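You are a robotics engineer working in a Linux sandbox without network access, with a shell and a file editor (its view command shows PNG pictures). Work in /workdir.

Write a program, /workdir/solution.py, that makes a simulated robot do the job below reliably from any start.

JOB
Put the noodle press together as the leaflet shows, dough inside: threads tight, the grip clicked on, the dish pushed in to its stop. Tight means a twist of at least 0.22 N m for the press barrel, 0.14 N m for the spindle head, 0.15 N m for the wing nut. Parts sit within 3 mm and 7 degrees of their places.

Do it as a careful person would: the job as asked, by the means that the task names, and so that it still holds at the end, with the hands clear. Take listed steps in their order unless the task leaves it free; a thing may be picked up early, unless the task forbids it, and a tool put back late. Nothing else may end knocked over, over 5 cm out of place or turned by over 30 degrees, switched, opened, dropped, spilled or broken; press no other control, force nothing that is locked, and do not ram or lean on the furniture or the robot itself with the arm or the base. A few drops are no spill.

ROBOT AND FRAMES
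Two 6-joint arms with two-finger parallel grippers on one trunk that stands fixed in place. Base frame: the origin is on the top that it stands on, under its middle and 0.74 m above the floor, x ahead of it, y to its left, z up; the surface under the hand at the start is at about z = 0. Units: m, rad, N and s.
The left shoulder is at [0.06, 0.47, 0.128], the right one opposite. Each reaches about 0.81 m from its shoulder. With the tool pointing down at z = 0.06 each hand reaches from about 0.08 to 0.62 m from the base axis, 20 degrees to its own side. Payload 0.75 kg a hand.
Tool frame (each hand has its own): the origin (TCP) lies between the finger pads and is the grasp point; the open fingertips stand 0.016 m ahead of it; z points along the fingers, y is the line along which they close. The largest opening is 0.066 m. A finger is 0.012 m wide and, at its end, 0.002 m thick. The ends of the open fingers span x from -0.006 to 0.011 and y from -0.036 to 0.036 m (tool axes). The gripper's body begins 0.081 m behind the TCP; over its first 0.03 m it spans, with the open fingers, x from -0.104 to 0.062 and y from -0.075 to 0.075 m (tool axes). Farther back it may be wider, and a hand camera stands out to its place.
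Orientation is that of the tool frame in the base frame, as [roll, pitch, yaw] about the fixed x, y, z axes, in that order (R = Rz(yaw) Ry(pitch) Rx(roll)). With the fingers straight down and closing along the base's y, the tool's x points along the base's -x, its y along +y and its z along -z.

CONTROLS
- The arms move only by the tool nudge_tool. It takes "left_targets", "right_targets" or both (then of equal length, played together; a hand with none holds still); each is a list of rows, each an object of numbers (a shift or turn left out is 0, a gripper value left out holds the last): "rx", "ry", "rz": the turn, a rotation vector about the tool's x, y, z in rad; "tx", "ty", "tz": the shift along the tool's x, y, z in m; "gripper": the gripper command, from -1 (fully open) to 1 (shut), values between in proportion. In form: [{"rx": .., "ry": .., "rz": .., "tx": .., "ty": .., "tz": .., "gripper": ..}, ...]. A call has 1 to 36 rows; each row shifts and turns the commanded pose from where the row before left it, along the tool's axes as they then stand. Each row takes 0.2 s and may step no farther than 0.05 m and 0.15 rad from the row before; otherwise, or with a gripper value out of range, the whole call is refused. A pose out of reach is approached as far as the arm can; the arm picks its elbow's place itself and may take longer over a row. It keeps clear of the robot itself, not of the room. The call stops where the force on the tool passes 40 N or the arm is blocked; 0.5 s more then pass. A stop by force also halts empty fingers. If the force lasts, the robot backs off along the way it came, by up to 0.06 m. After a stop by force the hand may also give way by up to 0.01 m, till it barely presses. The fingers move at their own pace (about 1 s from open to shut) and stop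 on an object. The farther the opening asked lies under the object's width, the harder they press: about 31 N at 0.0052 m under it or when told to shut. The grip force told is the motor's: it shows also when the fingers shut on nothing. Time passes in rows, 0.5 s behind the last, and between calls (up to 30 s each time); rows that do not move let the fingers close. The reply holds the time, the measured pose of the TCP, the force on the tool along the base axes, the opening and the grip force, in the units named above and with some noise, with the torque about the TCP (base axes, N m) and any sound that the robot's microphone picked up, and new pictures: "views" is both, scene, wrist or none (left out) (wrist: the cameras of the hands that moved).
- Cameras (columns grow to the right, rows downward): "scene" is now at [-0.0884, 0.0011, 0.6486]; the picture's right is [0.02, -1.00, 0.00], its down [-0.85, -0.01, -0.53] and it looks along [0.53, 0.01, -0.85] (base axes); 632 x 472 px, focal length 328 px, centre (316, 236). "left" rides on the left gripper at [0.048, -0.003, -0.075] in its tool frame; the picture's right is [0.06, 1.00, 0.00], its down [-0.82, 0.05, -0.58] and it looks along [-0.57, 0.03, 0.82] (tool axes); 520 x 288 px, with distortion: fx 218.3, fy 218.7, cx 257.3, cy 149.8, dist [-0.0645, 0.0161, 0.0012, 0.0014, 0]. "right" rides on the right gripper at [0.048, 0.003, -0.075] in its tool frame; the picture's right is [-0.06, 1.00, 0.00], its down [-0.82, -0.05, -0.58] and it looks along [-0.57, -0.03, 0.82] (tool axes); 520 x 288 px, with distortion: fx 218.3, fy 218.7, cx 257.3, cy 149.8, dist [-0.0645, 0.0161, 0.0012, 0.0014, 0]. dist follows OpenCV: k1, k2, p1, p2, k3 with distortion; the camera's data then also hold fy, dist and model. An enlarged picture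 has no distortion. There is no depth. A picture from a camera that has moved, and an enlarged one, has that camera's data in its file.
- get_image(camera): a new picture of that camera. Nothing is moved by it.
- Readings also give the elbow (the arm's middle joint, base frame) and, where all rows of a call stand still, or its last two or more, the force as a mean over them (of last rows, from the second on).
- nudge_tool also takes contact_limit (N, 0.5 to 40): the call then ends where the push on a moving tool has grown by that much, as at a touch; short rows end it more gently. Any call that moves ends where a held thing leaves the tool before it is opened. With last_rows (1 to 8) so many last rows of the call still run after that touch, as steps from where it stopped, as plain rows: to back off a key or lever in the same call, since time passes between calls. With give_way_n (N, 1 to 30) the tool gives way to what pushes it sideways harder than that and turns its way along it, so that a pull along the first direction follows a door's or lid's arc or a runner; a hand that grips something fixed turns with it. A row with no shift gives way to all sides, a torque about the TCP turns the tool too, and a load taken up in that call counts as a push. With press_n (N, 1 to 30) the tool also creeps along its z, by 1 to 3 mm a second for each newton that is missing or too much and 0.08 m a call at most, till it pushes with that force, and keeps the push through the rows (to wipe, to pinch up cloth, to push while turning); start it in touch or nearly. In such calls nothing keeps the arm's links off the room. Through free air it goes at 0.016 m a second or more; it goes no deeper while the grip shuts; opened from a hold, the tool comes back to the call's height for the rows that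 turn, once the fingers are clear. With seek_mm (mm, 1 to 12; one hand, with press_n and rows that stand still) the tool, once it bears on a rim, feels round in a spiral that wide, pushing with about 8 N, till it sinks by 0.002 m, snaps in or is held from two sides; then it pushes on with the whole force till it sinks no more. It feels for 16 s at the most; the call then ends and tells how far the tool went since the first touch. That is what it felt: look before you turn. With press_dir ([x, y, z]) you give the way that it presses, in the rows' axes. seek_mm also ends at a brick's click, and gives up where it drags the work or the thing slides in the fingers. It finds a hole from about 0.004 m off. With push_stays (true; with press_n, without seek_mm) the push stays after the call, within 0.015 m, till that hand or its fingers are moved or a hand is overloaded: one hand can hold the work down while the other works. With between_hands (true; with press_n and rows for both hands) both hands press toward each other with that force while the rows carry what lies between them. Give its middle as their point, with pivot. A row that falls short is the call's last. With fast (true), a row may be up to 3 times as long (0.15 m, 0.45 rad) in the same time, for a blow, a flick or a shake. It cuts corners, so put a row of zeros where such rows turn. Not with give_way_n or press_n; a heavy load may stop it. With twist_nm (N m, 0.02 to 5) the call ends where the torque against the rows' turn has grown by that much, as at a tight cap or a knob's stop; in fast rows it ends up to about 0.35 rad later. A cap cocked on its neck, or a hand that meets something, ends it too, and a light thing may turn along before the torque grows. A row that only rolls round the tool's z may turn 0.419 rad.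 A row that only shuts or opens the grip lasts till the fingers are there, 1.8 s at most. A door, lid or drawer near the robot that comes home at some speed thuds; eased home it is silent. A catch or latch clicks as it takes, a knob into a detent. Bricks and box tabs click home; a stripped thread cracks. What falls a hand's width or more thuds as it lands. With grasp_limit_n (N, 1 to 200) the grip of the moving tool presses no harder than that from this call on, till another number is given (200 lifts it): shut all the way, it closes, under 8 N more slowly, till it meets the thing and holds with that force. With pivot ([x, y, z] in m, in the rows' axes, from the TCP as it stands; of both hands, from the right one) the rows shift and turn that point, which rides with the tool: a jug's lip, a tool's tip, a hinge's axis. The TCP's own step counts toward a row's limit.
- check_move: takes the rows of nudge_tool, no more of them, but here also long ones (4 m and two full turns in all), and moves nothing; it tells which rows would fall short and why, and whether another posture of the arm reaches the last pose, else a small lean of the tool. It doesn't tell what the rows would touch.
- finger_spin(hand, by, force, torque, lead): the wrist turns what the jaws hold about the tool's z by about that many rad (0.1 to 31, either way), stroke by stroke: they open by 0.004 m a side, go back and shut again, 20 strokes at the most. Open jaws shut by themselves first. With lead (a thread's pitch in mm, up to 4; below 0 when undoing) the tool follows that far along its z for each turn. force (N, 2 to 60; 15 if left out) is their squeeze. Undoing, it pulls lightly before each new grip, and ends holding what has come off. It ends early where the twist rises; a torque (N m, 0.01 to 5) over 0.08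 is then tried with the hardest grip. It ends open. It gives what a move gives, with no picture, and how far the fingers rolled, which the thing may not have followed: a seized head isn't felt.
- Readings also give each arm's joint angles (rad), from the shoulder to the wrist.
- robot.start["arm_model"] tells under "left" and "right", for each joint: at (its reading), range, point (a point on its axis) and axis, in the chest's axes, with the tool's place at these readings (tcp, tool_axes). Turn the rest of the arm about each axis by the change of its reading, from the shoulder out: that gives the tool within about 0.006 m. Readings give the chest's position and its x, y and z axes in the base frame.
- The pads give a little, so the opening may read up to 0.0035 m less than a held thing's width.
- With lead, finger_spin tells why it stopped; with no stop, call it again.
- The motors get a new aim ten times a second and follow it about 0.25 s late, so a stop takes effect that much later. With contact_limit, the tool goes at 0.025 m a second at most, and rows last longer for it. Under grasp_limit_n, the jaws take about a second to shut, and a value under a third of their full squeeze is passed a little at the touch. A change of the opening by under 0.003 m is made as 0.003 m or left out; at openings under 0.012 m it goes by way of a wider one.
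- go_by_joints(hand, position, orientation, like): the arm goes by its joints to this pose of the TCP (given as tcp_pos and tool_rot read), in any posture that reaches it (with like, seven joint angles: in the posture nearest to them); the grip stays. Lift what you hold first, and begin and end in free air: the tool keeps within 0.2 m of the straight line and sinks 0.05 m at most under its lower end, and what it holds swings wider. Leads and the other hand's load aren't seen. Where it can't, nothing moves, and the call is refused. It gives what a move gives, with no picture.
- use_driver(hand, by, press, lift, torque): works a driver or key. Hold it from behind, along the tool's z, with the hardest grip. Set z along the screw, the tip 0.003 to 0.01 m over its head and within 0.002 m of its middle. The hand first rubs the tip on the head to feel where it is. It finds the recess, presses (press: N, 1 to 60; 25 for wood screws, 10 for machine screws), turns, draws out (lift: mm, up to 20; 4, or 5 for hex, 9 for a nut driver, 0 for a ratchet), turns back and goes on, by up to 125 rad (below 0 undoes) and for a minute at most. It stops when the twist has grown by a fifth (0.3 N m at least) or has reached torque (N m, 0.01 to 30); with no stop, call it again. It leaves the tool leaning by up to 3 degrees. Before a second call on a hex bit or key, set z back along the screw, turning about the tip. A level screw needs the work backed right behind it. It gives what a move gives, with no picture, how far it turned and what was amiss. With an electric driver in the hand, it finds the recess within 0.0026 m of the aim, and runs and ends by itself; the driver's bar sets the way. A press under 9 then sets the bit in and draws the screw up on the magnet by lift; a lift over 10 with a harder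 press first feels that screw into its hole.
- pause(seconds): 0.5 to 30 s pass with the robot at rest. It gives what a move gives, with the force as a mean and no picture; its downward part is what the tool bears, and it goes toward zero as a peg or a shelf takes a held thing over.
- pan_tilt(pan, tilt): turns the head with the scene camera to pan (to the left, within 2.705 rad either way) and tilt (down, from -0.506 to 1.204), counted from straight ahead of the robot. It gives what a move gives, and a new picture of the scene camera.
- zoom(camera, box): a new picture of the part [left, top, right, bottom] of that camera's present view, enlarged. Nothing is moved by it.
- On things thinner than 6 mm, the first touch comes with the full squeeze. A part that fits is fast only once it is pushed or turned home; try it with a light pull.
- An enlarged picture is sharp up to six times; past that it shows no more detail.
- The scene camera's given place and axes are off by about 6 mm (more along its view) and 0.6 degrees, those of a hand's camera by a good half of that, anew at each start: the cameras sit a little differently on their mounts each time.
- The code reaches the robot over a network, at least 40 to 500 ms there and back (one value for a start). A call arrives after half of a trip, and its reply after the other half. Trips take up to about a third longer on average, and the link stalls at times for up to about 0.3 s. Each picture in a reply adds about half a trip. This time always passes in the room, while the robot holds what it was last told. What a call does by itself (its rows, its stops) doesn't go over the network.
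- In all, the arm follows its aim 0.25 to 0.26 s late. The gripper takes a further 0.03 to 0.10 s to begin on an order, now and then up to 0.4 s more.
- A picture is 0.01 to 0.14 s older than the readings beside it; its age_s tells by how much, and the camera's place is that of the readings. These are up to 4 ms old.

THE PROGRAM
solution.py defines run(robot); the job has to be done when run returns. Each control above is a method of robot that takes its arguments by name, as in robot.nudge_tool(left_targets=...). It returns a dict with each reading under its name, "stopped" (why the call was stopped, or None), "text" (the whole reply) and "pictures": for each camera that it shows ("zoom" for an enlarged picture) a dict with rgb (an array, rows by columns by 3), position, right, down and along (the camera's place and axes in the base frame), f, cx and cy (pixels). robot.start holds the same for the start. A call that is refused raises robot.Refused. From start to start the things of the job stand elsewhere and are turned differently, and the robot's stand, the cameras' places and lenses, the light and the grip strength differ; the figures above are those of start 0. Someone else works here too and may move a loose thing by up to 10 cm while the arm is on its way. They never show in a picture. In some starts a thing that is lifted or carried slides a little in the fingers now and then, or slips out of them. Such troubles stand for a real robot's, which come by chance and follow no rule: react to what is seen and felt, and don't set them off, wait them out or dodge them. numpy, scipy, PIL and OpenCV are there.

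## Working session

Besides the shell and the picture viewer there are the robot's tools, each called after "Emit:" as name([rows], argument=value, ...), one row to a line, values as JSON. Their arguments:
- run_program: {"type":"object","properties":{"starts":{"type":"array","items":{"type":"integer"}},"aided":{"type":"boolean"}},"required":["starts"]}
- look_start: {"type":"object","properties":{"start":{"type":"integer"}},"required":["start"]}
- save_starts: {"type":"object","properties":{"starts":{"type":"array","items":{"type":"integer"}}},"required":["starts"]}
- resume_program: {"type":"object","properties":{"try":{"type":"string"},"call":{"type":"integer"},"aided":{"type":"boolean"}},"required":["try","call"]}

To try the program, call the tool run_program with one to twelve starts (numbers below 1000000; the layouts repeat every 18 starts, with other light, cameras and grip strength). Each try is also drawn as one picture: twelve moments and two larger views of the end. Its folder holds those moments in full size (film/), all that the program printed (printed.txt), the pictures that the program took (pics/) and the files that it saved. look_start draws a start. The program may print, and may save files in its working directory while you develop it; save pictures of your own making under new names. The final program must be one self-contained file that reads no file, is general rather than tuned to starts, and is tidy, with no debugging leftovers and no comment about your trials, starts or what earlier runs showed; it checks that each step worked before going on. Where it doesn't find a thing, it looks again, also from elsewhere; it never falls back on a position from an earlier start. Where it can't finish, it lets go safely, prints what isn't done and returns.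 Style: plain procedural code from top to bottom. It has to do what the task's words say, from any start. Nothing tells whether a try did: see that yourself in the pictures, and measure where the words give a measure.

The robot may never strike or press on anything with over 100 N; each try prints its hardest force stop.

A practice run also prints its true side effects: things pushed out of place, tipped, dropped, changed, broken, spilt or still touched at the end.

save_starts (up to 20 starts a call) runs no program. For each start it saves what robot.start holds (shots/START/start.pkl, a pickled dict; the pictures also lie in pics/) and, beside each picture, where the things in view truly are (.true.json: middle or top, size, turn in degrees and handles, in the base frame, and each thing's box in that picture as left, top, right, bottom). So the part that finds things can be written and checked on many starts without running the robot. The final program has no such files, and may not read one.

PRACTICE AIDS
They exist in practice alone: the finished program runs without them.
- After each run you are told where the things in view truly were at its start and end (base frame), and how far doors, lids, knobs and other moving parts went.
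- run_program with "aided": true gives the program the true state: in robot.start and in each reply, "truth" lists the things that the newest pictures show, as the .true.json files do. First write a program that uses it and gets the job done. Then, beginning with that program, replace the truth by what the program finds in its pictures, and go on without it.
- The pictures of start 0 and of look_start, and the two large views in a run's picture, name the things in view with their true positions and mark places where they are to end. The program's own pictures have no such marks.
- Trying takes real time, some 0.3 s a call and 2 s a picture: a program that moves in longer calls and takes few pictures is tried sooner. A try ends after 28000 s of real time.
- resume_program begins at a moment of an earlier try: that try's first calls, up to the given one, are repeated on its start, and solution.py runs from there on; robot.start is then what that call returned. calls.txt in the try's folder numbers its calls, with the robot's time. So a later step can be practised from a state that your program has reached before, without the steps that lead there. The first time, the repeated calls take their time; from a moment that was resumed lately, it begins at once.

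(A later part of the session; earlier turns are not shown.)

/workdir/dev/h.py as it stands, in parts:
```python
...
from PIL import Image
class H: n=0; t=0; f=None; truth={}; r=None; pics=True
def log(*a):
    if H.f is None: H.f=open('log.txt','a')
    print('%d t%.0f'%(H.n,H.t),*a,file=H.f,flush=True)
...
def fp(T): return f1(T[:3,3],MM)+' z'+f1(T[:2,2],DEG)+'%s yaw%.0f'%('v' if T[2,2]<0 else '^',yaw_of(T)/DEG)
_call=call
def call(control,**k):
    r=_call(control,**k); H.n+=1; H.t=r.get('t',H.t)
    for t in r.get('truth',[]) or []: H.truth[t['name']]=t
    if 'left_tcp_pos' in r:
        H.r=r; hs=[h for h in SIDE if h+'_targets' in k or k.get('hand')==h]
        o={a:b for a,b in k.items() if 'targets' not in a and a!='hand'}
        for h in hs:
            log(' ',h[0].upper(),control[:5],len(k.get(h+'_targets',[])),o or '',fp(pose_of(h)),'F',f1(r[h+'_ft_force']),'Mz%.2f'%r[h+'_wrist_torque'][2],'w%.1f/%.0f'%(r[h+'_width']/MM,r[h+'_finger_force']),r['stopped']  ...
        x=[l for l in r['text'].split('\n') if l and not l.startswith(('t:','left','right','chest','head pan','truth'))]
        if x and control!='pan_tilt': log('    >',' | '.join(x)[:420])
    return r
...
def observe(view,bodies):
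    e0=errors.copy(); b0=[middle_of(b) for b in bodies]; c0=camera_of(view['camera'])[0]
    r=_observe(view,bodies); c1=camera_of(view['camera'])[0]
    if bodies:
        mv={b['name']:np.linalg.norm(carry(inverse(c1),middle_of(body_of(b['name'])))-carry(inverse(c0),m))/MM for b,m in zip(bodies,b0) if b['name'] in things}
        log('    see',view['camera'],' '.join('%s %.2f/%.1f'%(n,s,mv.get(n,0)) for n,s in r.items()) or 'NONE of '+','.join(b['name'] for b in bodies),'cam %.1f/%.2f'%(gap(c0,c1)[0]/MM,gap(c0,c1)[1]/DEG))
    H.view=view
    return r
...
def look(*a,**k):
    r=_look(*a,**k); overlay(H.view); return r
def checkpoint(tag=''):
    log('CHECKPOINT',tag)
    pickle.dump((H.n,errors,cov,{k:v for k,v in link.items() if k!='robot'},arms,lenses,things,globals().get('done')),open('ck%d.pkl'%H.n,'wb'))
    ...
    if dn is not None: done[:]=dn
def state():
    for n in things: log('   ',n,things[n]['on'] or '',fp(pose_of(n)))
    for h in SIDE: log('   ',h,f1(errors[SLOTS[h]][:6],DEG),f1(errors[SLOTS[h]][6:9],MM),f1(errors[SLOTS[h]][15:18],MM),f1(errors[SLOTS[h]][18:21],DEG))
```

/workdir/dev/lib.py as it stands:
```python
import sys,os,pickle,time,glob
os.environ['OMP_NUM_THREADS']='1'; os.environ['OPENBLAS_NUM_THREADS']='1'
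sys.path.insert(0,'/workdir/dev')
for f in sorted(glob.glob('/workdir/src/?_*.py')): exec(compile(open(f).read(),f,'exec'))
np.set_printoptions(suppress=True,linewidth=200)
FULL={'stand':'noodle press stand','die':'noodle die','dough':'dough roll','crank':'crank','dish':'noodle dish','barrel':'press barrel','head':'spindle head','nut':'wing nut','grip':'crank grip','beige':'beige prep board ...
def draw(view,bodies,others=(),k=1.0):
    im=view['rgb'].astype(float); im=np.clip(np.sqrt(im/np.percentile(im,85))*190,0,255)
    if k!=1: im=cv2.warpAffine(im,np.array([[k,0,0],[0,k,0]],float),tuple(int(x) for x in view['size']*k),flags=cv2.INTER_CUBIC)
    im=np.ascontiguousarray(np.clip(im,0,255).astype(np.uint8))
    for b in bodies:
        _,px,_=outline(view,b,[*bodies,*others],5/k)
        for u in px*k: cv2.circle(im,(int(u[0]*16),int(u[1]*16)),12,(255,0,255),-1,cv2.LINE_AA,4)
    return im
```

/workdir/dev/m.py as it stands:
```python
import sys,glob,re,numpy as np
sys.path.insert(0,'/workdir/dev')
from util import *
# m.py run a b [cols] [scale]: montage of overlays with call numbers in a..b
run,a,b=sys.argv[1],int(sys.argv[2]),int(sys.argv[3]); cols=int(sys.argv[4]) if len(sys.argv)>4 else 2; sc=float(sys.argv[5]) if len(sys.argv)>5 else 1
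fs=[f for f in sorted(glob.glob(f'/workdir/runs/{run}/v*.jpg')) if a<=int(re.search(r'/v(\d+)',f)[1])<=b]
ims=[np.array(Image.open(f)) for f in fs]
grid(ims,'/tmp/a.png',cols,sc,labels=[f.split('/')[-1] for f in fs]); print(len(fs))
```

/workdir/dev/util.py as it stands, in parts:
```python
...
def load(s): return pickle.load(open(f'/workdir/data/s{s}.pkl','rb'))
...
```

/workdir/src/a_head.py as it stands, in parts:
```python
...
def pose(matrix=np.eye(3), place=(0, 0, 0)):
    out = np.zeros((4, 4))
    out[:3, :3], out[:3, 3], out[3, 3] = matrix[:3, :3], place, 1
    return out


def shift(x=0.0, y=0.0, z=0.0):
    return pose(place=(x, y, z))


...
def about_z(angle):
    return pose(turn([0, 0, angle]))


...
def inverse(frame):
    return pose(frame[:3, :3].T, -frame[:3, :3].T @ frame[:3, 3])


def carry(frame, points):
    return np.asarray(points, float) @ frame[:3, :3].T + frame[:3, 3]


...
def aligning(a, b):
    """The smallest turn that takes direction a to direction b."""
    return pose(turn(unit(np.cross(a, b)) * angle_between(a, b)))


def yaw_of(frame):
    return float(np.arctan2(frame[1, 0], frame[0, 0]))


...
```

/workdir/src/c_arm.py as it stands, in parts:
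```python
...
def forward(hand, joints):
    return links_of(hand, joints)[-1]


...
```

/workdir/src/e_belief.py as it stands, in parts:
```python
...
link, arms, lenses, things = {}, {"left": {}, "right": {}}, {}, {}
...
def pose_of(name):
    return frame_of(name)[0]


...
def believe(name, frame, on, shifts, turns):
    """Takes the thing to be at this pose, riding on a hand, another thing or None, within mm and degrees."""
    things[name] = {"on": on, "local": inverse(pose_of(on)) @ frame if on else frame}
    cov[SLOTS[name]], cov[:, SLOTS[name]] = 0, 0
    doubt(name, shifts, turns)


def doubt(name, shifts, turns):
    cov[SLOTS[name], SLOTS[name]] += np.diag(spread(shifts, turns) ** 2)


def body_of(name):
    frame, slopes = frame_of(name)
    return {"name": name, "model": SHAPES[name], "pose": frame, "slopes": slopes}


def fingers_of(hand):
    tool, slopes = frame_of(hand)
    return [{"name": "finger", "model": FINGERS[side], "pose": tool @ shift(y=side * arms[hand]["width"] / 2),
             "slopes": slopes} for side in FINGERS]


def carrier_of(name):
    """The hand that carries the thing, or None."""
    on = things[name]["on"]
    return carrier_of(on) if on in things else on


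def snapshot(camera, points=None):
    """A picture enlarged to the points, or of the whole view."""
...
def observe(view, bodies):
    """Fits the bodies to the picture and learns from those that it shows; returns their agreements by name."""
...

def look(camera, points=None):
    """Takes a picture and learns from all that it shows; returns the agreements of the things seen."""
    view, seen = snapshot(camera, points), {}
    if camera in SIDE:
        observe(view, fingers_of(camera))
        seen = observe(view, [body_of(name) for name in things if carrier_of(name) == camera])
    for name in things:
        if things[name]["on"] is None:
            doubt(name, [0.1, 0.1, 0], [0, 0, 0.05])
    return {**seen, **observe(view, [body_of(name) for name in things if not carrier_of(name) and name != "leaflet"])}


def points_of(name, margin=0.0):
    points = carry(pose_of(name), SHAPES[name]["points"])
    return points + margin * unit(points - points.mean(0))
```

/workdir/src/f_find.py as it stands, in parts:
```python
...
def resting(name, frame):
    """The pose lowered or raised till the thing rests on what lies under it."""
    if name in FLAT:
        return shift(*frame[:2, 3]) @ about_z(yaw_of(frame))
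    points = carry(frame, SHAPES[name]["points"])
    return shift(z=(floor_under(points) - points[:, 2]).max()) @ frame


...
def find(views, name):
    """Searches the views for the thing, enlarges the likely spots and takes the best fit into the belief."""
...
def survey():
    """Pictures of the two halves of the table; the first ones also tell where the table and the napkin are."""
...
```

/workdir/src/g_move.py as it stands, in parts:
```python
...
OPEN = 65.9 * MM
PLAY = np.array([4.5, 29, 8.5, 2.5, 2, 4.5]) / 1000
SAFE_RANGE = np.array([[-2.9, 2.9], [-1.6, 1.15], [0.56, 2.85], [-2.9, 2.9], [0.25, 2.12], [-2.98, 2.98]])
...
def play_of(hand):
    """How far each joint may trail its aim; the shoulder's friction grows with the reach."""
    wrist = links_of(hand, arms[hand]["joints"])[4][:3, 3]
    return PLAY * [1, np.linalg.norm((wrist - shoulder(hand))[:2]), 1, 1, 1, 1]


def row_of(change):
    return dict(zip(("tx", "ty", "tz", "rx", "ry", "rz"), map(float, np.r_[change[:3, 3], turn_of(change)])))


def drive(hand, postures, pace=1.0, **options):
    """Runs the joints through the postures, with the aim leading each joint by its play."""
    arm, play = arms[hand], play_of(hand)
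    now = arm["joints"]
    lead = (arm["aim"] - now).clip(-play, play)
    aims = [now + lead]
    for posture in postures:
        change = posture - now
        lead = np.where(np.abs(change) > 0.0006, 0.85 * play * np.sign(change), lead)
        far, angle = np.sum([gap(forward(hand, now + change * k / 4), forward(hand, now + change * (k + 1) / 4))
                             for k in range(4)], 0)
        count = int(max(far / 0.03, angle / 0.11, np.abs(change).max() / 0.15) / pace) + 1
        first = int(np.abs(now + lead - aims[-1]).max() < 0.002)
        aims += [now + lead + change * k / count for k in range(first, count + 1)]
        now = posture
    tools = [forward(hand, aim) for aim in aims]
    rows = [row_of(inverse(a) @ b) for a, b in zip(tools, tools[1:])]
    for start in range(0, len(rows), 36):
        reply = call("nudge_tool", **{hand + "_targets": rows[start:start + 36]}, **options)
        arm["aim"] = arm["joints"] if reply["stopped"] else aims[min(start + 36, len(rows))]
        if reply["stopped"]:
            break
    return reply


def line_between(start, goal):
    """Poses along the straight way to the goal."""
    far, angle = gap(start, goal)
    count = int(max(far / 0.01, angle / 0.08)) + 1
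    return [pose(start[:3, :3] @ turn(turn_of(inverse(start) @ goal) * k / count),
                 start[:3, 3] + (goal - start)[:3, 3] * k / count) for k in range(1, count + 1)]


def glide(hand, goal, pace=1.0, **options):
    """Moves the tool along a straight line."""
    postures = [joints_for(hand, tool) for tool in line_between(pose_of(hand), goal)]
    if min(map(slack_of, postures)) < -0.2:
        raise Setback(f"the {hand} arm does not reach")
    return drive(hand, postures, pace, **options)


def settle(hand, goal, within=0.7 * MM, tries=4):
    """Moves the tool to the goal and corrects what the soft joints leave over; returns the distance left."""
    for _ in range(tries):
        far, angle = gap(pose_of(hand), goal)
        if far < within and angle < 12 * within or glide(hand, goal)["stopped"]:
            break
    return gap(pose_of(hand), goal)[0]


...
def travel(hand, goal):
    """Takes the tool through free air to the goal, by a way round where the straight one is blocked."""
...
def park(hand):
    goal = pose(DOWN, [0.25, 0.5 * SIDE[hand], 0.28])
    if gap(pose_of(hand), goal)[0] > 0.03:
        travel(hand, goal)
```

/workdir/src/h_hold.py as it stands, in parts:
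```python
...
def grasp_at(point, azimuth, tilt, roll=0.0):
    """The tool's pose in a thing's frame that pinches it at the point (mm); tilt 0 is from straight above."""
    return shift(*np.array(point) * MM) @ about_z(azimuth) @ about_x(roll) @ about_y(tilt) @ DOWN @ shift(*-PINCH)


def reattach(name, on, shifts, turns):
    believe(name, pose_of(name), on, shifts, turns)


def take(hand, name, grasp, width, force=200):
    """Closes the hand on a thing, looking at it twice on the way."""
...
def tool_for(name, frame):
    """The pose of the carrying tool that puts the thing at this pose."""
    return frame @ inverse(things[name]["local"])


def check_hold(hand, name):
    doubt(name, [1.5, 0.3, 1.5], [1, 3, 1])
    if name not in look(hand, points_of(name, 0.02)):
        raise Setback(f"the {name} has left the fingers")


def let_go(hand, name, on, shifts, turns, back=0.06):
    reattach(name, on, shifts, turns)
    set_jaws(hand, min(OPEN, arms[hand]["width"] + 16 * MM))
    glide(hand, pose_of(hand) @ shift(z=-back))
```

View /tmp/a.png

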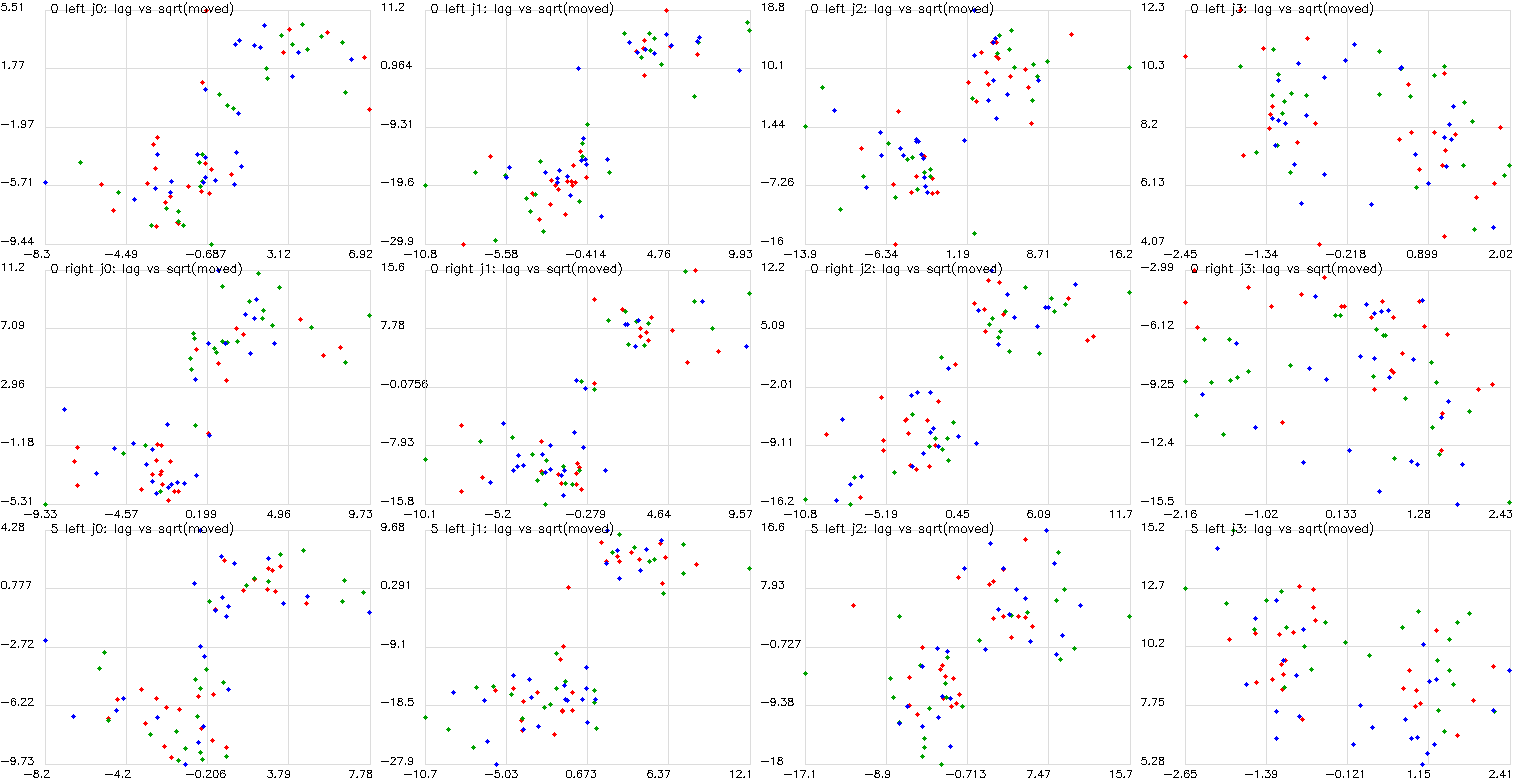

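```bash
cd /workdir && python - <<'E'
s=open('src/g_move.py').read()
s=s.replace("PLAY = np.array([4.5, 29, 8.5, 2.5, 2, 4.5]) / 1000","PLAY = np.array([4.5, 28, 8.2, 3.5, 2, 4.5]) / 1000")
a=s.index("def drive("); b=s.index("def line_between")
s=s[:a]+'''def drive(hand, postures, pace=1.0, **options):
    """Runs the joints through the postures, with the aim leading each joint by its play."""
    arm, play = arms[hand], play_of(hand)
    start = now = arm["joints"]
    lead = (arm["aim"] - now).clip(-1.3 * play, 1.3 * play)
    aims = [now + lead]
    for posture in postures:
        change = posture - now
        lead = np.where(np.abs(change) > 0.0008, 0.9 * play * np.sign(change), lead)
        far, angle = np.sum([gap(forward(hand, now + change * k / 4), forward(hand, now + change * (k + 1) / 4))
                             for k in range(4)], 0)
        count = int(max(far / 0.03, angle / 0.11, np.abs(change).max() / 0.15) / pace) + 1
        first = int(np.abs(now + lead - aims[-1]).max() < 0.002)
        aims += [now + lead + change * k / count for k in range(first, count + 1)]
        now = posture
    aims[-1:] = [aims[-1] + (aims[-2] - aims[-1]) * share for share in (0.45, 0.15, 0)]
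    tools = [forward(hand, aim) for aim in aims]
    rows = [row_of(inverse(a) @ b) for a, b in zip(tools, tools[1:])]
    for first in range(0, len(rows), 36):
        reply = call("nudge_tool", **{hand + "_targets": rows[first:first + 36]}, **options)
        if reply["stopped"]:
            arm["aim"] = arm["joints"]
            return reply
    moved = (arm["joints"] - start) * np.sign(lead) > 0.002
    arm["aim"] = np.where(moved, (aims[-1] + arm["joints"] + play * np.sign(lead)) / 2, aims[-1])
    return reply


'''+s[b:]
s=s.replace('''        far, angle = gap(pose_of(hand), goal)
        if far < within and angle < 12 * within or glide(hand, goal)["stopped"]:
            break
''','''        off = np.linalg.norm((pose_of(hand) - goal)[:3, 3] * [1, 1, 0.6])
        if off < within and gap(pose_of(hand), goal)[1] < 20 * within or glide(hand, goal)["stopped"]:
            break
''').replace("within=0.7 * MM, tries=4","within=0.8 * MM, tries=4")
open('src/g_move.py','w').write(s)
s=open('dev/h.py').read()
s=s.replace("    r=_call(control,**k); H.n+=1;","    if H.auto and H.n: save()\n    r=_call(control,**k); H.n+=1;").replace("pics=True","pics=True; auto=False")
a=s.index("def checkpoint"); b=s.index("def state")
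s=s[:a]+'''def save():
    if 'table' in link and not os.path.exists('link.pkl'): pickle.dump({k:v for k,v in link.items() if k!='robot'},open('link.pkl','wb'))
    os.makedirs('ck',exist_ok=True); pickle.dump((H.n,errors,cov,arms,lenses,things,globals().get('done')),open('ck/%d.pkl'%H.n,'wb'))
def checkpoint(tag=''): log('CHECKPOINT',tag); save()
def restore(robot,run,n):
    d='/workdir/runs/'+run
    if os.path.exists(d+'/ck%d.pkl'%n): H.n,errors[:],cov[:],l,a,le,th,dn=pickle.load(open(d+'/ck%d.pkl'%n,'rb'))
    else: H.n,errors[:],cov[:],a,le,th,dn=pickle.load(open(d+'/ck/%d.pkl'%n,'rb')); l=pickle.load(open(d+'/link.pkl','rb'))
    link.update(l,robot=robot); arms.update(a); lenses.update(le); things.update(th)
    if dn is not None: done[:]=dn
def azim(name,yaw): return yaw*DEG-yaw_of(pose_of(name))
def rel(a,b): log('rel',a,'in',b,fp(inverse(pose_of(b))@pose_of(a)))
'''+s[b:]
open('dev/h.py','w').write(s)
E
cat > dev/l.sh <<'E'
#!/bin/bash
# l.sh run [from] [to]
awk -v a=${2:-0} -v b=${3:-99999} '$1>=a && $1<=b' /workdir/runs/$1/log.txt | grep -v "see .* finger" | sed "s/{'grasp_limit_n': 200}//;s/  */ /g;s/ nudge / /;s/; the commanded pose is now the measured one//" | cut -c1-${W:-200}
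E
chmod +x dev/l.sh
cat > solution.py <<'E'
exec(open('/workdir/dev/h.py').read())
def run(robot):
    H.auto=True; restore(robot,'011_start0',72)
    log(find(survey(),'stand'),fp(pose_of('stand')))
    h='right'
    take(h,'stand',grasp_at([0,0,54],-90*DEG,0),49*MM)
    for k in range(4):
        glide(h,shift(z=0.012)@pose_of(h)); look('scene',points_of('stand',0.02)) 
        call('pause',seconds=1)
    check_hold(h,'stand'); log(fp(pose_of('stand')))
    T=pose_of(h); glide(h,pose(about_z(80*DEG)@T,[0.215,-0.025,T[2,3]]),0.6)
    check_hold(h,'stand'); log(fp(pose_of('stand')))
    for k in range(3): glide(h,pose(pose_of(h),[*pose_of(h)[:2,3],0.062]))
    F=resting('stand',pose_of('stand')); believe('stand',F,None,[3,3,0.3],[.1,.1,3]); let_go(h,'stand',None,[3,3,0.3],[.1,.1,3]); 
    park(h); log(find(survey(),'stand'),fp(pose_of('stand'))); checkpoint('stand')
    h='left'
    take(h,'die',grasp_at([0,0,11],azim('die',0),0),48.2*MM)
    glide(h,shift(z=0.02)@pose_of(h)); check_hold(h,'die'); rel('die',h)
    call('pause',seconds=8); check_hold(h,'die'); rel('die',h)
    def seat(z): 
        F=pose_of('die'); S=pose_of('stand')
        return tool_for('die',shift(*carry(S,[0,0,z]))@aligning(F[:3,2],UP)@pose(F))
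    travel(h,seat(0.09)); check_hold(h,'die'); rel('die',h)
    for z in (0.075,0.062):
        settle(h,seat(z)); look(h,np.vstack([points_of('die',0.03)])); look('scene',points_of('die',0.03))
        rel('die','stand')
    checkpoint('die above')
    for z in (0.058,0.055,0.053):
        settle(h,seat(z),tries=3); rel('die','stand')
    look(h,points_of('die',0.03)); rel('die','stand')
    let_go(h,'die','stand',1,2,0.04); look(h,points_of('die',0.03)); rel('die','stand')
    park(h); look('scene',points_of('die',0.02)); rel('die','stand'); checkpoint('die')
E
```

```text
(no output)
```

Emit:
resume_program(try="011_start0", call=72)

```text
start 0: the program crashed; ended at 158 s after 29 calls; force stops 0; side effects: none; picture: runs/013_start0/film.png
truly, at the start (base frame, m): noodle press stand middle [0.419, -0.041, 0.028], turned -96.0 degrees; noodle die middle [0.396, 0.175, 0.013], turned 13.0 degrees; dough roll middle [0.338, 0.42, 0.027], turned 34.0 degrees; crank middle [0.376, -0.182, 0.025], turned -9.0 degrees; noodle dish middle [0.542, -0.417, 0.01], turned 153.0 degrees; press barrel middle [0.342, 0.291, 0.046], turned 86.0 degrees; spindle head middle [0.434, 0.331, 0.037], turned 147.0 degrees; wing nut middle [0.574, -0.302, 0.009], turned -91.0 degrees; crank grip middle [0.23, -0.18, 0.015], turned 140.0 degrees; beige prep board middle [0.402, 0.286, 0.004], turned -94.0 degrees; blue prep board middle [0.339, -0.323, 0.008], turned -86.0 degrees; noodle press leaflet middle [0.639, -0.028, 0.133], turned -90.0 degrees
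truly, at the end (base frame, m): noodle press stand middle [0.232, -0.044, 0.028], turned -47.0 degrees; noodle die middle [0.396, 0.175, 0.013], turned 13.0 degrees; dough roll middle [0.338, 0.42, 0.027], turned 34.0 degrees; crank middle [0.376, -0.182, 0.025], turned -9.0 degrees; noodle dish middle [0.542, -0.417, 0.01], turned 153.0 degrees; press barrel middle [0.342, 0.291, 0.046], turned 86.0 degrees; spindle head middle [0.434, 0.331, 0.037], turned 147.0 degrees; wing nut middle [0.574, -0.302, 0.009], turned -91.0 degrees; crank grip middle [0.23, -0.18, 0.015], turned 140.0 degrees; napkin middle [0.393, 0.553, 0.019], its own corners [[0.388, 0.567, 0.001], [0.329, 0.482, 0.001], [0.484, 0.516, 0.001], [0.448, 0.68, -0.017]], 23% lying open; blue prep board middle [0.339, -0.323, 0.008], turned -86.0 degrees; beige prep board middle [0.402, 0.286, 0.004], turned -94.0 degrees; noodle press leaflet middle [0.639, -0.028, 0.133], turned -90.0 degrees
Traceback (most recent call last):
  File "solution.py", line 12, in run
    check_hold(h,'stand'); log(fp(pose_of('stand')))
    ~~~~~~~~~~^^^^^^^^^^^
  File "/workdir/src/h_hold.py", line 42, in check_hold
    raise Setback(f"the {name} has left the fingers")
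<run_path>.Setback: the stand has left the fingers
```

```bash
cd /workdir; dev/l.sh 013_start0
```

```text
75 t0 see scene stand 0.68/0.3 cam 0.7/0.05
75 t0 True [257.1 -18.7 -0.1] z[0.1 0.0]^ yaw-163
76 t123 R 1 [248.3 -500.3 275.2] z[0.1 1.6]v yaw-180 F [3.0 1.4 1.5] Mz-0.12 w65.5/0 
77 t128 R 23 [256.6 -19.9 127.3] z[-0.4 -0.7]v yaw-73 F [-5.0 -12.8 -2.0] Mz-0.13 w65.5/0 
78 t130 R 4 [256.5 -17.0 132.5] z[-0.3 -0.2]v yaw-72 F [-1.3 -4.5 -4.3] Mz-0.14 w65.5/0 
79 t130 see right stand 0.71/1.9 cam 1.6/0.32
80 t132 R 7 [255.5 -18.0 89.8] z[-0.6 -0.4]v yaw-72 F [0.0 2.2 3.8] Mz-0.09 w65.5/0 
81 t132 see right stand 0.75/0.3 cam 0.2/0.14
82 t134 R 6 [256.7 -17.7 62.4] z[-0.1 -0.2]v yaw-73 F [2.2 2.1 3.4] Mz0.06 w65.5/0 
83 t136 R 4 [256.2 -16.9 62.9] z[0.0 0.4]v yaw-73 F [6.6 13.4 -0.6] Mz-0.06 w65.5/0 
84 t137 R 4 [255.2 -16.6 65.4] z[0.1 0.5]v yaw-73 F [1.9 3.4 -3.1] Mz-0.11 w65.5/0 
85 t138 R 4 [255.8 -18.7 61.7] z[-0.3 -0.4]v yaw-72 F [-5.0 -9.1 -0.3] Mz-0.09 w65.5/0 
86 t140 R 1 [256.8 -17.9 61.6] z[-0.2 -0.1]v yaw-72 F [-2.3 -5.1 0.4] Mz-0.04 w50.0/31 
87 t142 R 5 [255.1 -24.2 62.4] z[-0.8 -1.9]v yaw-72 F [-2.9 -5.1 -16.4] Mz-0.01 w50.0/32 
88 t142 see scene blue 0.47/0.2 crank 0.81/0.0 grip 0.75/0.0 cam 0.0/0.00
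90 t145 R 5 [254.0 -26.8 64.1] z[-1.1 -2.8]v yaw-72 F [-1.6 -5.5 -19.4] Mz0.17 w50.0/31 
91 t145 see scene blue 0.48/0.1 crank 0.81/0.0 grip 0.79/0.0 cam 0.0/0.00
93 t148 R 5 [253.7 -27.6 70.7] z[-1.4 -3.4]v yaw-72 F [-3.2 -5.7 -20.1] Mz-0.01 w50.0/31 
94 t148 see scene blue 0.49/0.1 crank 0.83/0.0 grip 0.81/0.0 cam 0.0/0.00
96 t152 R 5 [253.1 -27.8 78.1] z[-1.8 -4.0]v yaw-72 F [-1.5 -2.6 -21.3] Mz0.11 w50.0/31 
97 t152 see scene blue 0.49/0.1 crank 0.82/0.0 grip 0.80/0.0 cam 0.0/0.00
99 t154 see right stand 0.74/2.2 cam 0.0/0.01
99 t154 see right NONE of beige,blue,dish,head,dough,barrel,die,crank,grip,nut cam 0.0/0.00
99 t154 [251.5 -30.9 16.9] z[1.5 1.5]^ yaw-163
100 t158 R 36 [240.8 -23.1 94.2] z[1.4 -2.4]v yaw-41 F [1.6 2.5 0.0] Mz0.02 w0.0/24 stopped in row 16 (right hand): the held thing left the tool
100 t158 > stopped in row 16 (right hand): the held thing left the tool
101 t158 see right NONE of stand cam 0.0/0.00
101 t158 see right NONE of beige,blue,dish,head,dough,barrel,die,crank,grip,nut cam 0.0/0.00
```

```bash
cd /workdir && python - <<'E'
s=open('src/g_move.py').read()
s=s.replace("def drive(hand, postures, pace=1.0, **options):","def drive(hand, postures, pace=1.0, touching=False, **options):")
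s=s.replace('''    lead = (arm["aim"] - now).clip(-1.3 * play, 1.3 * play)
    aims = [now + lead]
''','''    lead, aims = (arm["aim"] - now).clip(-play, play), [arm["aim"]]
''')
s=s.replace('''    moved = (arm["joints"] - start) * np.sign(lead) > 0.002
    arm["aim"] = np.where(moved, (aims[-1] + arm["joints"] + play * np.sign(lead)) / 2, aims[-1])
    return reply
''','''    arm["aim"] = aims[-1]
    if not touching:
        lag, moved = aims[-1] - arm["joints"], (arm["joints"] - start) * np.sign(lead) > 0.002
        arm["aim"] = arm["joints"] + np.where(moved, (lag + play * np.sign(lead)) / 2, lag).clip(-1.2 * play, 1.2 * play)
    return reply
''')
open('src/g_move.py','w').write(s)
s=open('src/e_belief.py').read()
a=s.index("def look("); b=s.index("def points_of")
s=s[:a]+'''def look(camera, points=None):
    """Takes a picture and learns from all that it shows; returns the agreements of the things seen."""
    view, seen = snapshot(camera, points), {}
    if camera in SIDE:
        observe(view, fingers_of(camera))
    for name in things:
        if things[name]["on"] is None:
            doubt(name, [0.1, 0.1, 0], [0, 0, 0.05])
    for carrier in (*SIDE, None):
        seen |= observe(view, [body_of(name) for name in things if carrier_of(name) == carrier and name != "leaflet"])
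    return seen


'''+s[b:]
open('src/e_belief.py','w').write(s)
s=open('dev/h.py').read()
s=s.replace("'NONE of '+','.join(b['name'] for b in bodies)","'NONE'")
open('dev/h.py','w').write(s)
E
cat > solution.py <<'E'
exec(open('/workdir/dev/h.py').read())
def run(robot):
    H.auto=True; restore(robot,'013_start0',75)
    h='left'
    take(h,'die',grasp_at([0,0,11],azim('die',0),0),48.2*MM)
    glide(h,shift(z=0.02)@pose_of(h)); check_hold(h,'die'); rel('die',h)
    call('pause',seconds=8); check_hold(h,'die'); rel('die',h)
    def seat(z): 
        F=pose_of('die'); S=pose_of('stand')
        return tool_for('die',shift(*carry(S,[0,0,z]))@aligning(F[:3,2],UP)@pose(F))
    travel(h,seat(0.09)); check_hold(h,'die'); rel('die',h)
    for z in (0.075,0.062):
        settle(h,seat(z)); look(h,np.vstack([points_of('die',0.03)])); look('scene',points_of('die',0.03))
        rel('die','stand')
    checkpoint('die above')
    for z in (0.058,0.055,0.053):
        settle(h,seat(z),tries=3); rel('die','stand')
    look(h,points_of('die',0.03)); rel('die','stand')
    let_go(h,'die','stand',1,2,0.04); look(h,points_of('die',0.03)); rel('die','stand')
    park(h); look('scene',points_of('die',0.02)); rel('die','stand'); checkpoint('die')
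E
```

```text
(no output)
```

Emit:
resume_program(try="013_start0", call=75)

```text
start 0: the program ran to its end; ended at 181 s after 38 calls; force stops 0; side effects: none; picture: runs/014_start0/film.png
truly, at the start (base frame, m): noodle press stand middle [0.419, -0.041, 0.028], turned -96.0 degrees; noodle die middle [0.396, 0.175, 0.013], turned 13.0 degrees; dough roll middle [0.338, 0.42, 0.027], turned 34.0 degrees; crank middle [0.376, -0.182, 0.025], turned -9.0 degrees; noodle dish middle [0.542, -0.417, 0.01], turned 153.0 degrees; press barrel middle [0.342, 0.291, 0.046], turned 86.0 degrees; spindle head middle [0.434, 0.331, 0.037], turned 147.0 degrees; wing nut middle [0.574, -0.302, 0.009], turned -91.0 degrees; crank grip middle [0.23, -0.18, 0.015], turned 140.0 degrees; beige prep board middle [0.402, 0.286, 0.004], turned -94.0 degrees; blue prep board middle [0.339, -0.323, 0.008], turned -86.0 degrees; noodle press leaflet middle [0.639, -0.028, 0.133], turned -90.0 degrees
truly, at the end (base frame, m): noodle press stand middle [0.242, -0.024, 0.028], turned -73.0 degrees; noodle die middle [0.263, -0.018, 0.057], turned 12.0 degrees; dough roll middle [0.338, 0.42, 0.027], turned 34.0 degrees; crank middle [0.376, -0.182, 0.025], turned -9.0 degrees; noodle dish middle [0.542, -0.417, 0.01], turned 153.0 degrees; press barrel middle [0.342, 0.291, 0.046], turned 86.0 degrees; spindle head middle [0.435, 0.332, 0.037], turned 60.0 degrees; wing nut middle [0.574, -0.302, 0.009], turned -91.0 degrees; crank grip middle [0.23, -0.18, 0.015], turned 140.0 degrees; napkin middle [0.393, 0.553, 0.019], its own corners [[0.388, 0.567, 0.001], [0.329, 0.482, 0.001], [0.484, 0.516, 0.001], [0.448, 0.68, -0.017]], 23% lying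 open; blue prep board middle [0.339, -0.323, 0.008], turned -86.0 degrees; beige prep board middle [0.402, 0.286, 0.004], turned -94.0 degrees
```

```bash
cd /workdir; dev/l.sh 014_start0; python dev/m.py 014_start0 0 999 3 0.75
```

```text
76 t121 L 1 [247.2 498.4 278.7] z[-0.2 -1.4]v yaw-180 F [0.9 0.8 0.5] Mz0.06 w65.9/0 
77 t126 L 18 [392.7 173.2 98.6] z[-1.0 -0.2]v yaw-180 F [-7.8 8.4 -1.6] Mz-0.10 w65.9/0 
78 t126 see left beige 0.84/1.1 die 0.72/1.4 cam 1.1/0.06
79 t128 L 7 [393.2 174.1 56.1] z[-0.3 -0.5]v yaw179 F [1.0 -0.7 3.5] Mz0.14 w65.9/0 
80 t128 see left beige 0.84/0.5 die 0.68/0.5 cam 0.5/0.06
81 t130 L 6 [394.1 174.0 29.3] z[0.0 0.0]v yaw179 F [0.3 -0.4 4.1] Mz-0.06 w65.9/0 
82 t132 L 4 [392.9 175.2 28.6] z[-0.2 0.2]v yaw179 F [8.3 -5.1 -2.0] Mz-0.10 w65.9/0 
83 t133 L 4 [392.1 174.0 28.9] z[-0.4 -0.1]v yaw180 F [8.0 -5.7 -0.9] Mz-0.19 w65.9/0 
84 t134 L 4 [392.7 174.3 27.9] z[-0.2 -0.1]v yaw180 F [7.4 -6.6 -3.5] Mz0.13 w65.9/0 
85 t136 L 1 [392.2 175.2 27.4] z[-0.1 0.2]v yaw179 F [3.4 -1.9 0.2] Mz0.05 w47.0/31 
86 t138 L 6 [390.6 176.5 41.5] z[-0.8 0.6]v yaw179 F [0.5 0.5 -6.7] Mz0.09 w47.0/31 
87 t138 see left die 0.74/1.0 cam 0.0/0.00
87 t138 see left beige 0.85/0.2 cam 0.2/0.06
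87 t138 rel die in left [2.5 0.1 18.2] z[-0.8 -0.6]v yaw-179
89 t147 see left die 0.75/0.2 cam 0.0/0.00
89 t147 see left beige 0.87/0.2 cam 0.1/0.02
89 t147 rel die in left [2.6 0.1 18.0] z[-0.9 -0.5]v yaw-178
90 t151 L 17 [262.3 -18.0 107.4] z[1.7 -0.4]v yaw179 F [-5.1 12.6 -2.5] Mz-0.12 w47.0/31 
91 t151 see left die 0.84/0.3 cam 0.0/0.00
91 t151 see left beige 0.75/1.7 stand 0.53/0.5 cam 0.6/0.24
91 t151 rel die in left [2.5 0.1 18.3] z[1.0 -0.3]v yaw-178
92 t153 L 5 [259.4 -19.1 92.4] z[-0.5 -0.1]v yaw179 F [-5.7 9.8 -0.7] Mz0.13 w47.0/31 
93 t155 L 4 [260.5 -18.7 93.6] z[-0.8 -0.2]v yaw179 F [2.6 -10.2 -3.2] Mz0.11 w47.0/31 
94 t155 see left die 0.79/0.0 cam 0.0/0.00
94 t155 see left beige 0.73/0.5 blue 0.47/0.8 stand 0.50/0.2 cam 0.4/0.11
95 t155 see scene die 0.78/0.5 cam 0.2/0.01
95 t155 see scene stand 0.65/0.2 cam 0.2/0.01
95 t155 rel die in stand [-0.5 0.2 74.9] z[0.5 0.1]^ yaw160
96 t157 L 5 [258.4 -17.2 78.1] z[-1.4 0.0]v yaw179 F [0.3 -1.7 2.9] Mz0.12 w47.0/31 
97 t159 L 4 [259.5 -17.2 78.9] z[-1.5 0.1]v yaw179 F [-7.7 14.5 -2.3] Mz0.09 w47.0/31 
98 t160 L 4 [260.6 -18.8 81.4] z[-1.3 -0.3]v yaw179 F [-0.6 1.3 -5.4] Mz0.06 w47.0/31 
99 t161 L 4 [260.8 -19.1 79.2] z[-1.2 -0.4]v yaw179 F [7.7 -18.5 -1.0] Mz0.03 w47.0/32 
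100 t161 see left die 0.81/0.0 cam 0.0/0.01
100 t161 see left stand 0.50/0.4 cam 0.6/0.25
101 t161 see scene die 0.80/0.1 cam 0.0/0.00
101 t161 see scene stand 0.63/0.1 cam 0.1/0.01
101 t161 rel die in stand [-0.8 0.6 60.1] z[-0.1 -0.3]^ yaw160
101 t161 CHECKPOINT die above
102 t163 L 4 [259.7 -17.2 75.1] z[-1.4 -0.0]v yaw179 F [1.7 -1.9 1.0] Mz-0.10 w47.0/31 
103 t165 L 4 [260.2 -18.5 77.3] z[-1.4 0.1]v yaw179 F [-6.5 15.7 -2.9] Mz-0.09 w47.0/31 
103 t165 rel die in stand [-0.3 -0.2 58.9] z[0.1 0.2]^ yaw160
104 t166 L 4 [260.3 -19.2 73.5] z[-1.4 -0.3]v yaw179 F [1.1 -0.8 4.3] Mz-0.05 w47.0/31 
104 t166 rel die in stand [-0.2 0.6 55.1] z[0.0 -0.1]^ yaw160
105 t167 L 3 [260.3 -19.2 73.5] z[-1.4 -0.3]v yaw179 F [4.8 -9.4 7.2] Mz-0.03 w47.0/31 
106 t169 L 4 [260.3 -19.2 73.5] z[-1.4 -0.3]v yaw179 F [4.0 -7.2 9.1] Mz-0.09 w47.0/31 
107 t170 L 4 [260.3 -19.2 73.6] z[-1.3 -0.4]v yaw179 F [4.4 -10.7 10.3] Mz-0.09 w47.0/30 
107 t170 rel die in stand [-0.2 0.7 55.2] z[0.1 -0.3]^ yaw160
108 t170 see left die 0.81/0.0 cam 0.0/0.00
108 t170 see left stand 0.48/0.1 cam 0.1/0.12
108 t170 rel die in stand [-0.2 0.3 55.3] z[0.0 -0.4]^ yaw160
109 t172 L 1 [260.2 -19.2 73.7] z[-1.3 -0.5]v yaw179 F [1.8 -2.1 -0.3] Mz-0.02 w62.9/0 
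110 t174 L 8 [260.0 -18.3 112.8] z[-1.1 -0.6]v yaw179 F [0.4 -1.4 -5.6] Mz-0.05 w62.9/0 
111 t174 see left die 0.85/1.0 stand 0.54/0.4 cam 0.6/0.12
111 t174 rel die in stand [-0.2 0.4 54.1] z[0.6 -0.5]^ yaw159
112 t180 L 25 [245.6 504.0 277.4] z[0.6 -1.8]v yaw-180 F [6.3 0.1 5.3] Mz0.14 w62.9/0 
113 t180 see scene die 0.92/0.7 stand 0.69/0.1 cam 0.1/0.01
113 t180 rel die in stand [0.1 0.3 53.5] z[0.5 -0.3]^ yaw159
113 t180 CHECKPOINT die
12
```

View /tmp/a.png

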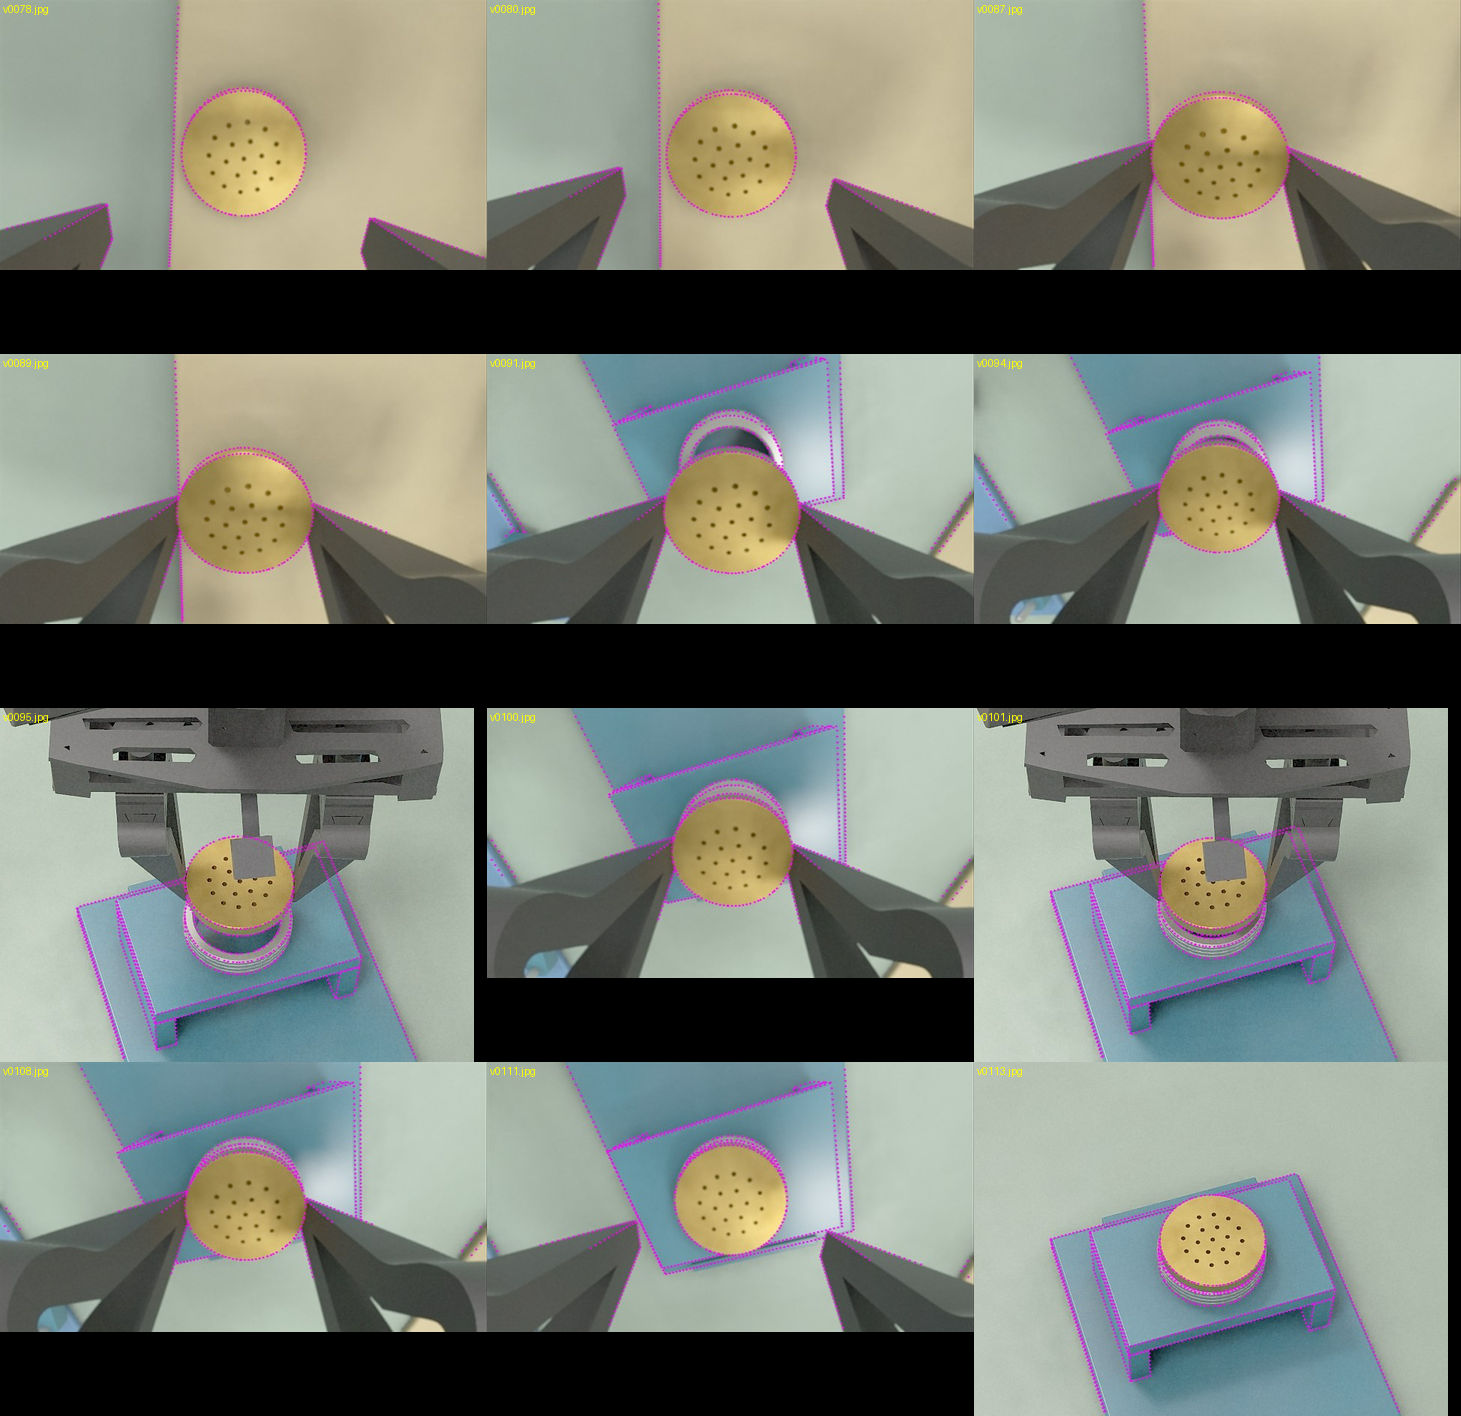

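```bash
cd /workdir && cat > dev/x.py <<'E'
exec(open('/workdir/dev/h.py').read())
def seat(name,z,base='stand',x=0):
    F=pose_of(name); S=pose_of(base)
    return tool_for(name,shift(*carry(S,[x,0,z]))@aligning(F[:3,2],UP)@pose(F))
def both(h,name,m=0.03):
    look(h,points_of(name,m)); look('scene',points_of(name,m)); rel(name,'stand')
def still(h,n=3,**k):
    r=call('nudge_tool',**{h+'_targets':[{}]*n},**k); arms[h]['aim']=arms[h]['joints']; return r
def spin(h,**k):
    r=call('finger_spin',hand=h,**k); arms[h]['aim']=arms[h]['joints']; log('q6 %.2f'%arms[h]['joints'][5]); return r
def raw(tag,cam,pts):
    v=snapshot(cam,pts); Image.fromarray(draw(v,[])).save('v%04d%s.jpg'%(H.n,tag),quality=92)
E
cat > solution.py <<'E'
exec(open('/workdir/dev/x.py').read())
def run(robot):
    H.auto=True; restore(robot,'014_start0',113)
    h='left'; n='barrel'
    take(h,n,grasp_at([0,0,52],azim(n,0),0),50.2*MM)
    glide(h,shift(z=0.03)@pose_of(h)); check_hold(h,n); rel(n,h)
    travel(h,seat(n,0.085)); check_hold(h,n); rel(n,h)
    for z in (0.075,0.068):
        settle(h,seat(n,z)); both(h,n)
    checkpoint('above')
    for z in (0.062,0.057,0.052,0.048):
        glide(h,seat(n,z),touching=True); rel(n,'stand')
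    both(h,n)
    still(h,3,press_n=5); rel(n,'stand')
    checkpoint('on')
    spin(h,by=6.3,force=25,torque=0.3,lead=2); 
    reattach(n,'stand',[1,1,3],2); both(h,n)
    spin(h,by=20,force=25,torque=0.3,lead=2); 
    doubt(n,[1,1,3],2); both(h,n)
    glide(h,shift(z=0.07)@pose_of(h)); doubt(n,[1,1,2],1); both(h,n)
E
```

```text
(no output)
```

Emit:
resume_program(try="014_start0", call=113)

```text
start 0: the program crashed; ended at 253 s after 37 calls; force stops 0; side effects: none; picture: runs/015_start0/film.png
truly, at the start (base frame, m): noodle press stand middle [0.419, -0.041, 0.028], turned -96.0 degrees; noodle die middle [0.396, 0.175, 0.013], turned 13.0 degrees; dough roll middle [0.338, 0.42, 0.027], turned 34.0 degrees; crank middle [0.376, -0.182, 0.025], turned -9.0 degrees; noodle dish middle [0.542, -0.417, 0.01], turned 153.0 degrees; press barrel middle [0.342, 0.291, 0.046], turned 86.0 degrees; spindle head middle [0.434, 0.331, 0.037], turned 147.0 degrees; wing nut middle [0.574, -0.302, 0.009], turned -91.0 degrees; crank grip middle [0.23, -0.18, 0.015], turned 140.0 degrees; beige prep board middle [0.402, 0.286, 0.004], turned -94.0 degrees; blue prep board middle [0.339, -0.323, 0.008], turned -86.0 degrees; noodle press leaflet middle [0.639, -0.028, 0.133], turned -90.0 degrees
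truly, at the end (base frame, m): noodle press stand middle [0.242, -0.024, 0.028], turned -73.0 degrees; noodle die middle [0.264, -0.018, 0.057], turned 11.0 degrees; dough roll middle [0.338, 0.42, 0.027], turned 34.0 degrees; crank middle [0.376, -0.182, 0.025], turned -9.0 degrees; noodle dish middle [0.542, -0.417, 0.01], turned 153.0 degrees; press barrel middle [0.263, -0.018, 0.087], turned -134.0 degrees; wing nut middle [0.574, -0.302, 0.009], turned -91.0 degrees; crank grip middle [0.23, -0.18, 0.015], turned 140.0 degrees; blue prep board middle [0.339, -0.323, 0.008], turned -86.0 degrees; beige prep board middle [0.402, 0.286, 0.004], turned -94.0 degrees; noodle press leaflet middle [0.639, -0.028, 0.133], turned -90.0 degrees
Traceback (most recent call last):
  File "solution.py", line 20, in run
    glide(h,shift(z=0.07)@pose_of(h)); doubt(n,[1,1,2],1); both(h,n)
    ~~~~~^^^^^^^^^^^^^^^^^^^^^^^^^^^^
  File "/workdir/src/g_move.py", line 81, in glide
    raise Setback(f"the {hand} arm does not reach")
<run_path>.Setback: the left arm does not reach
```

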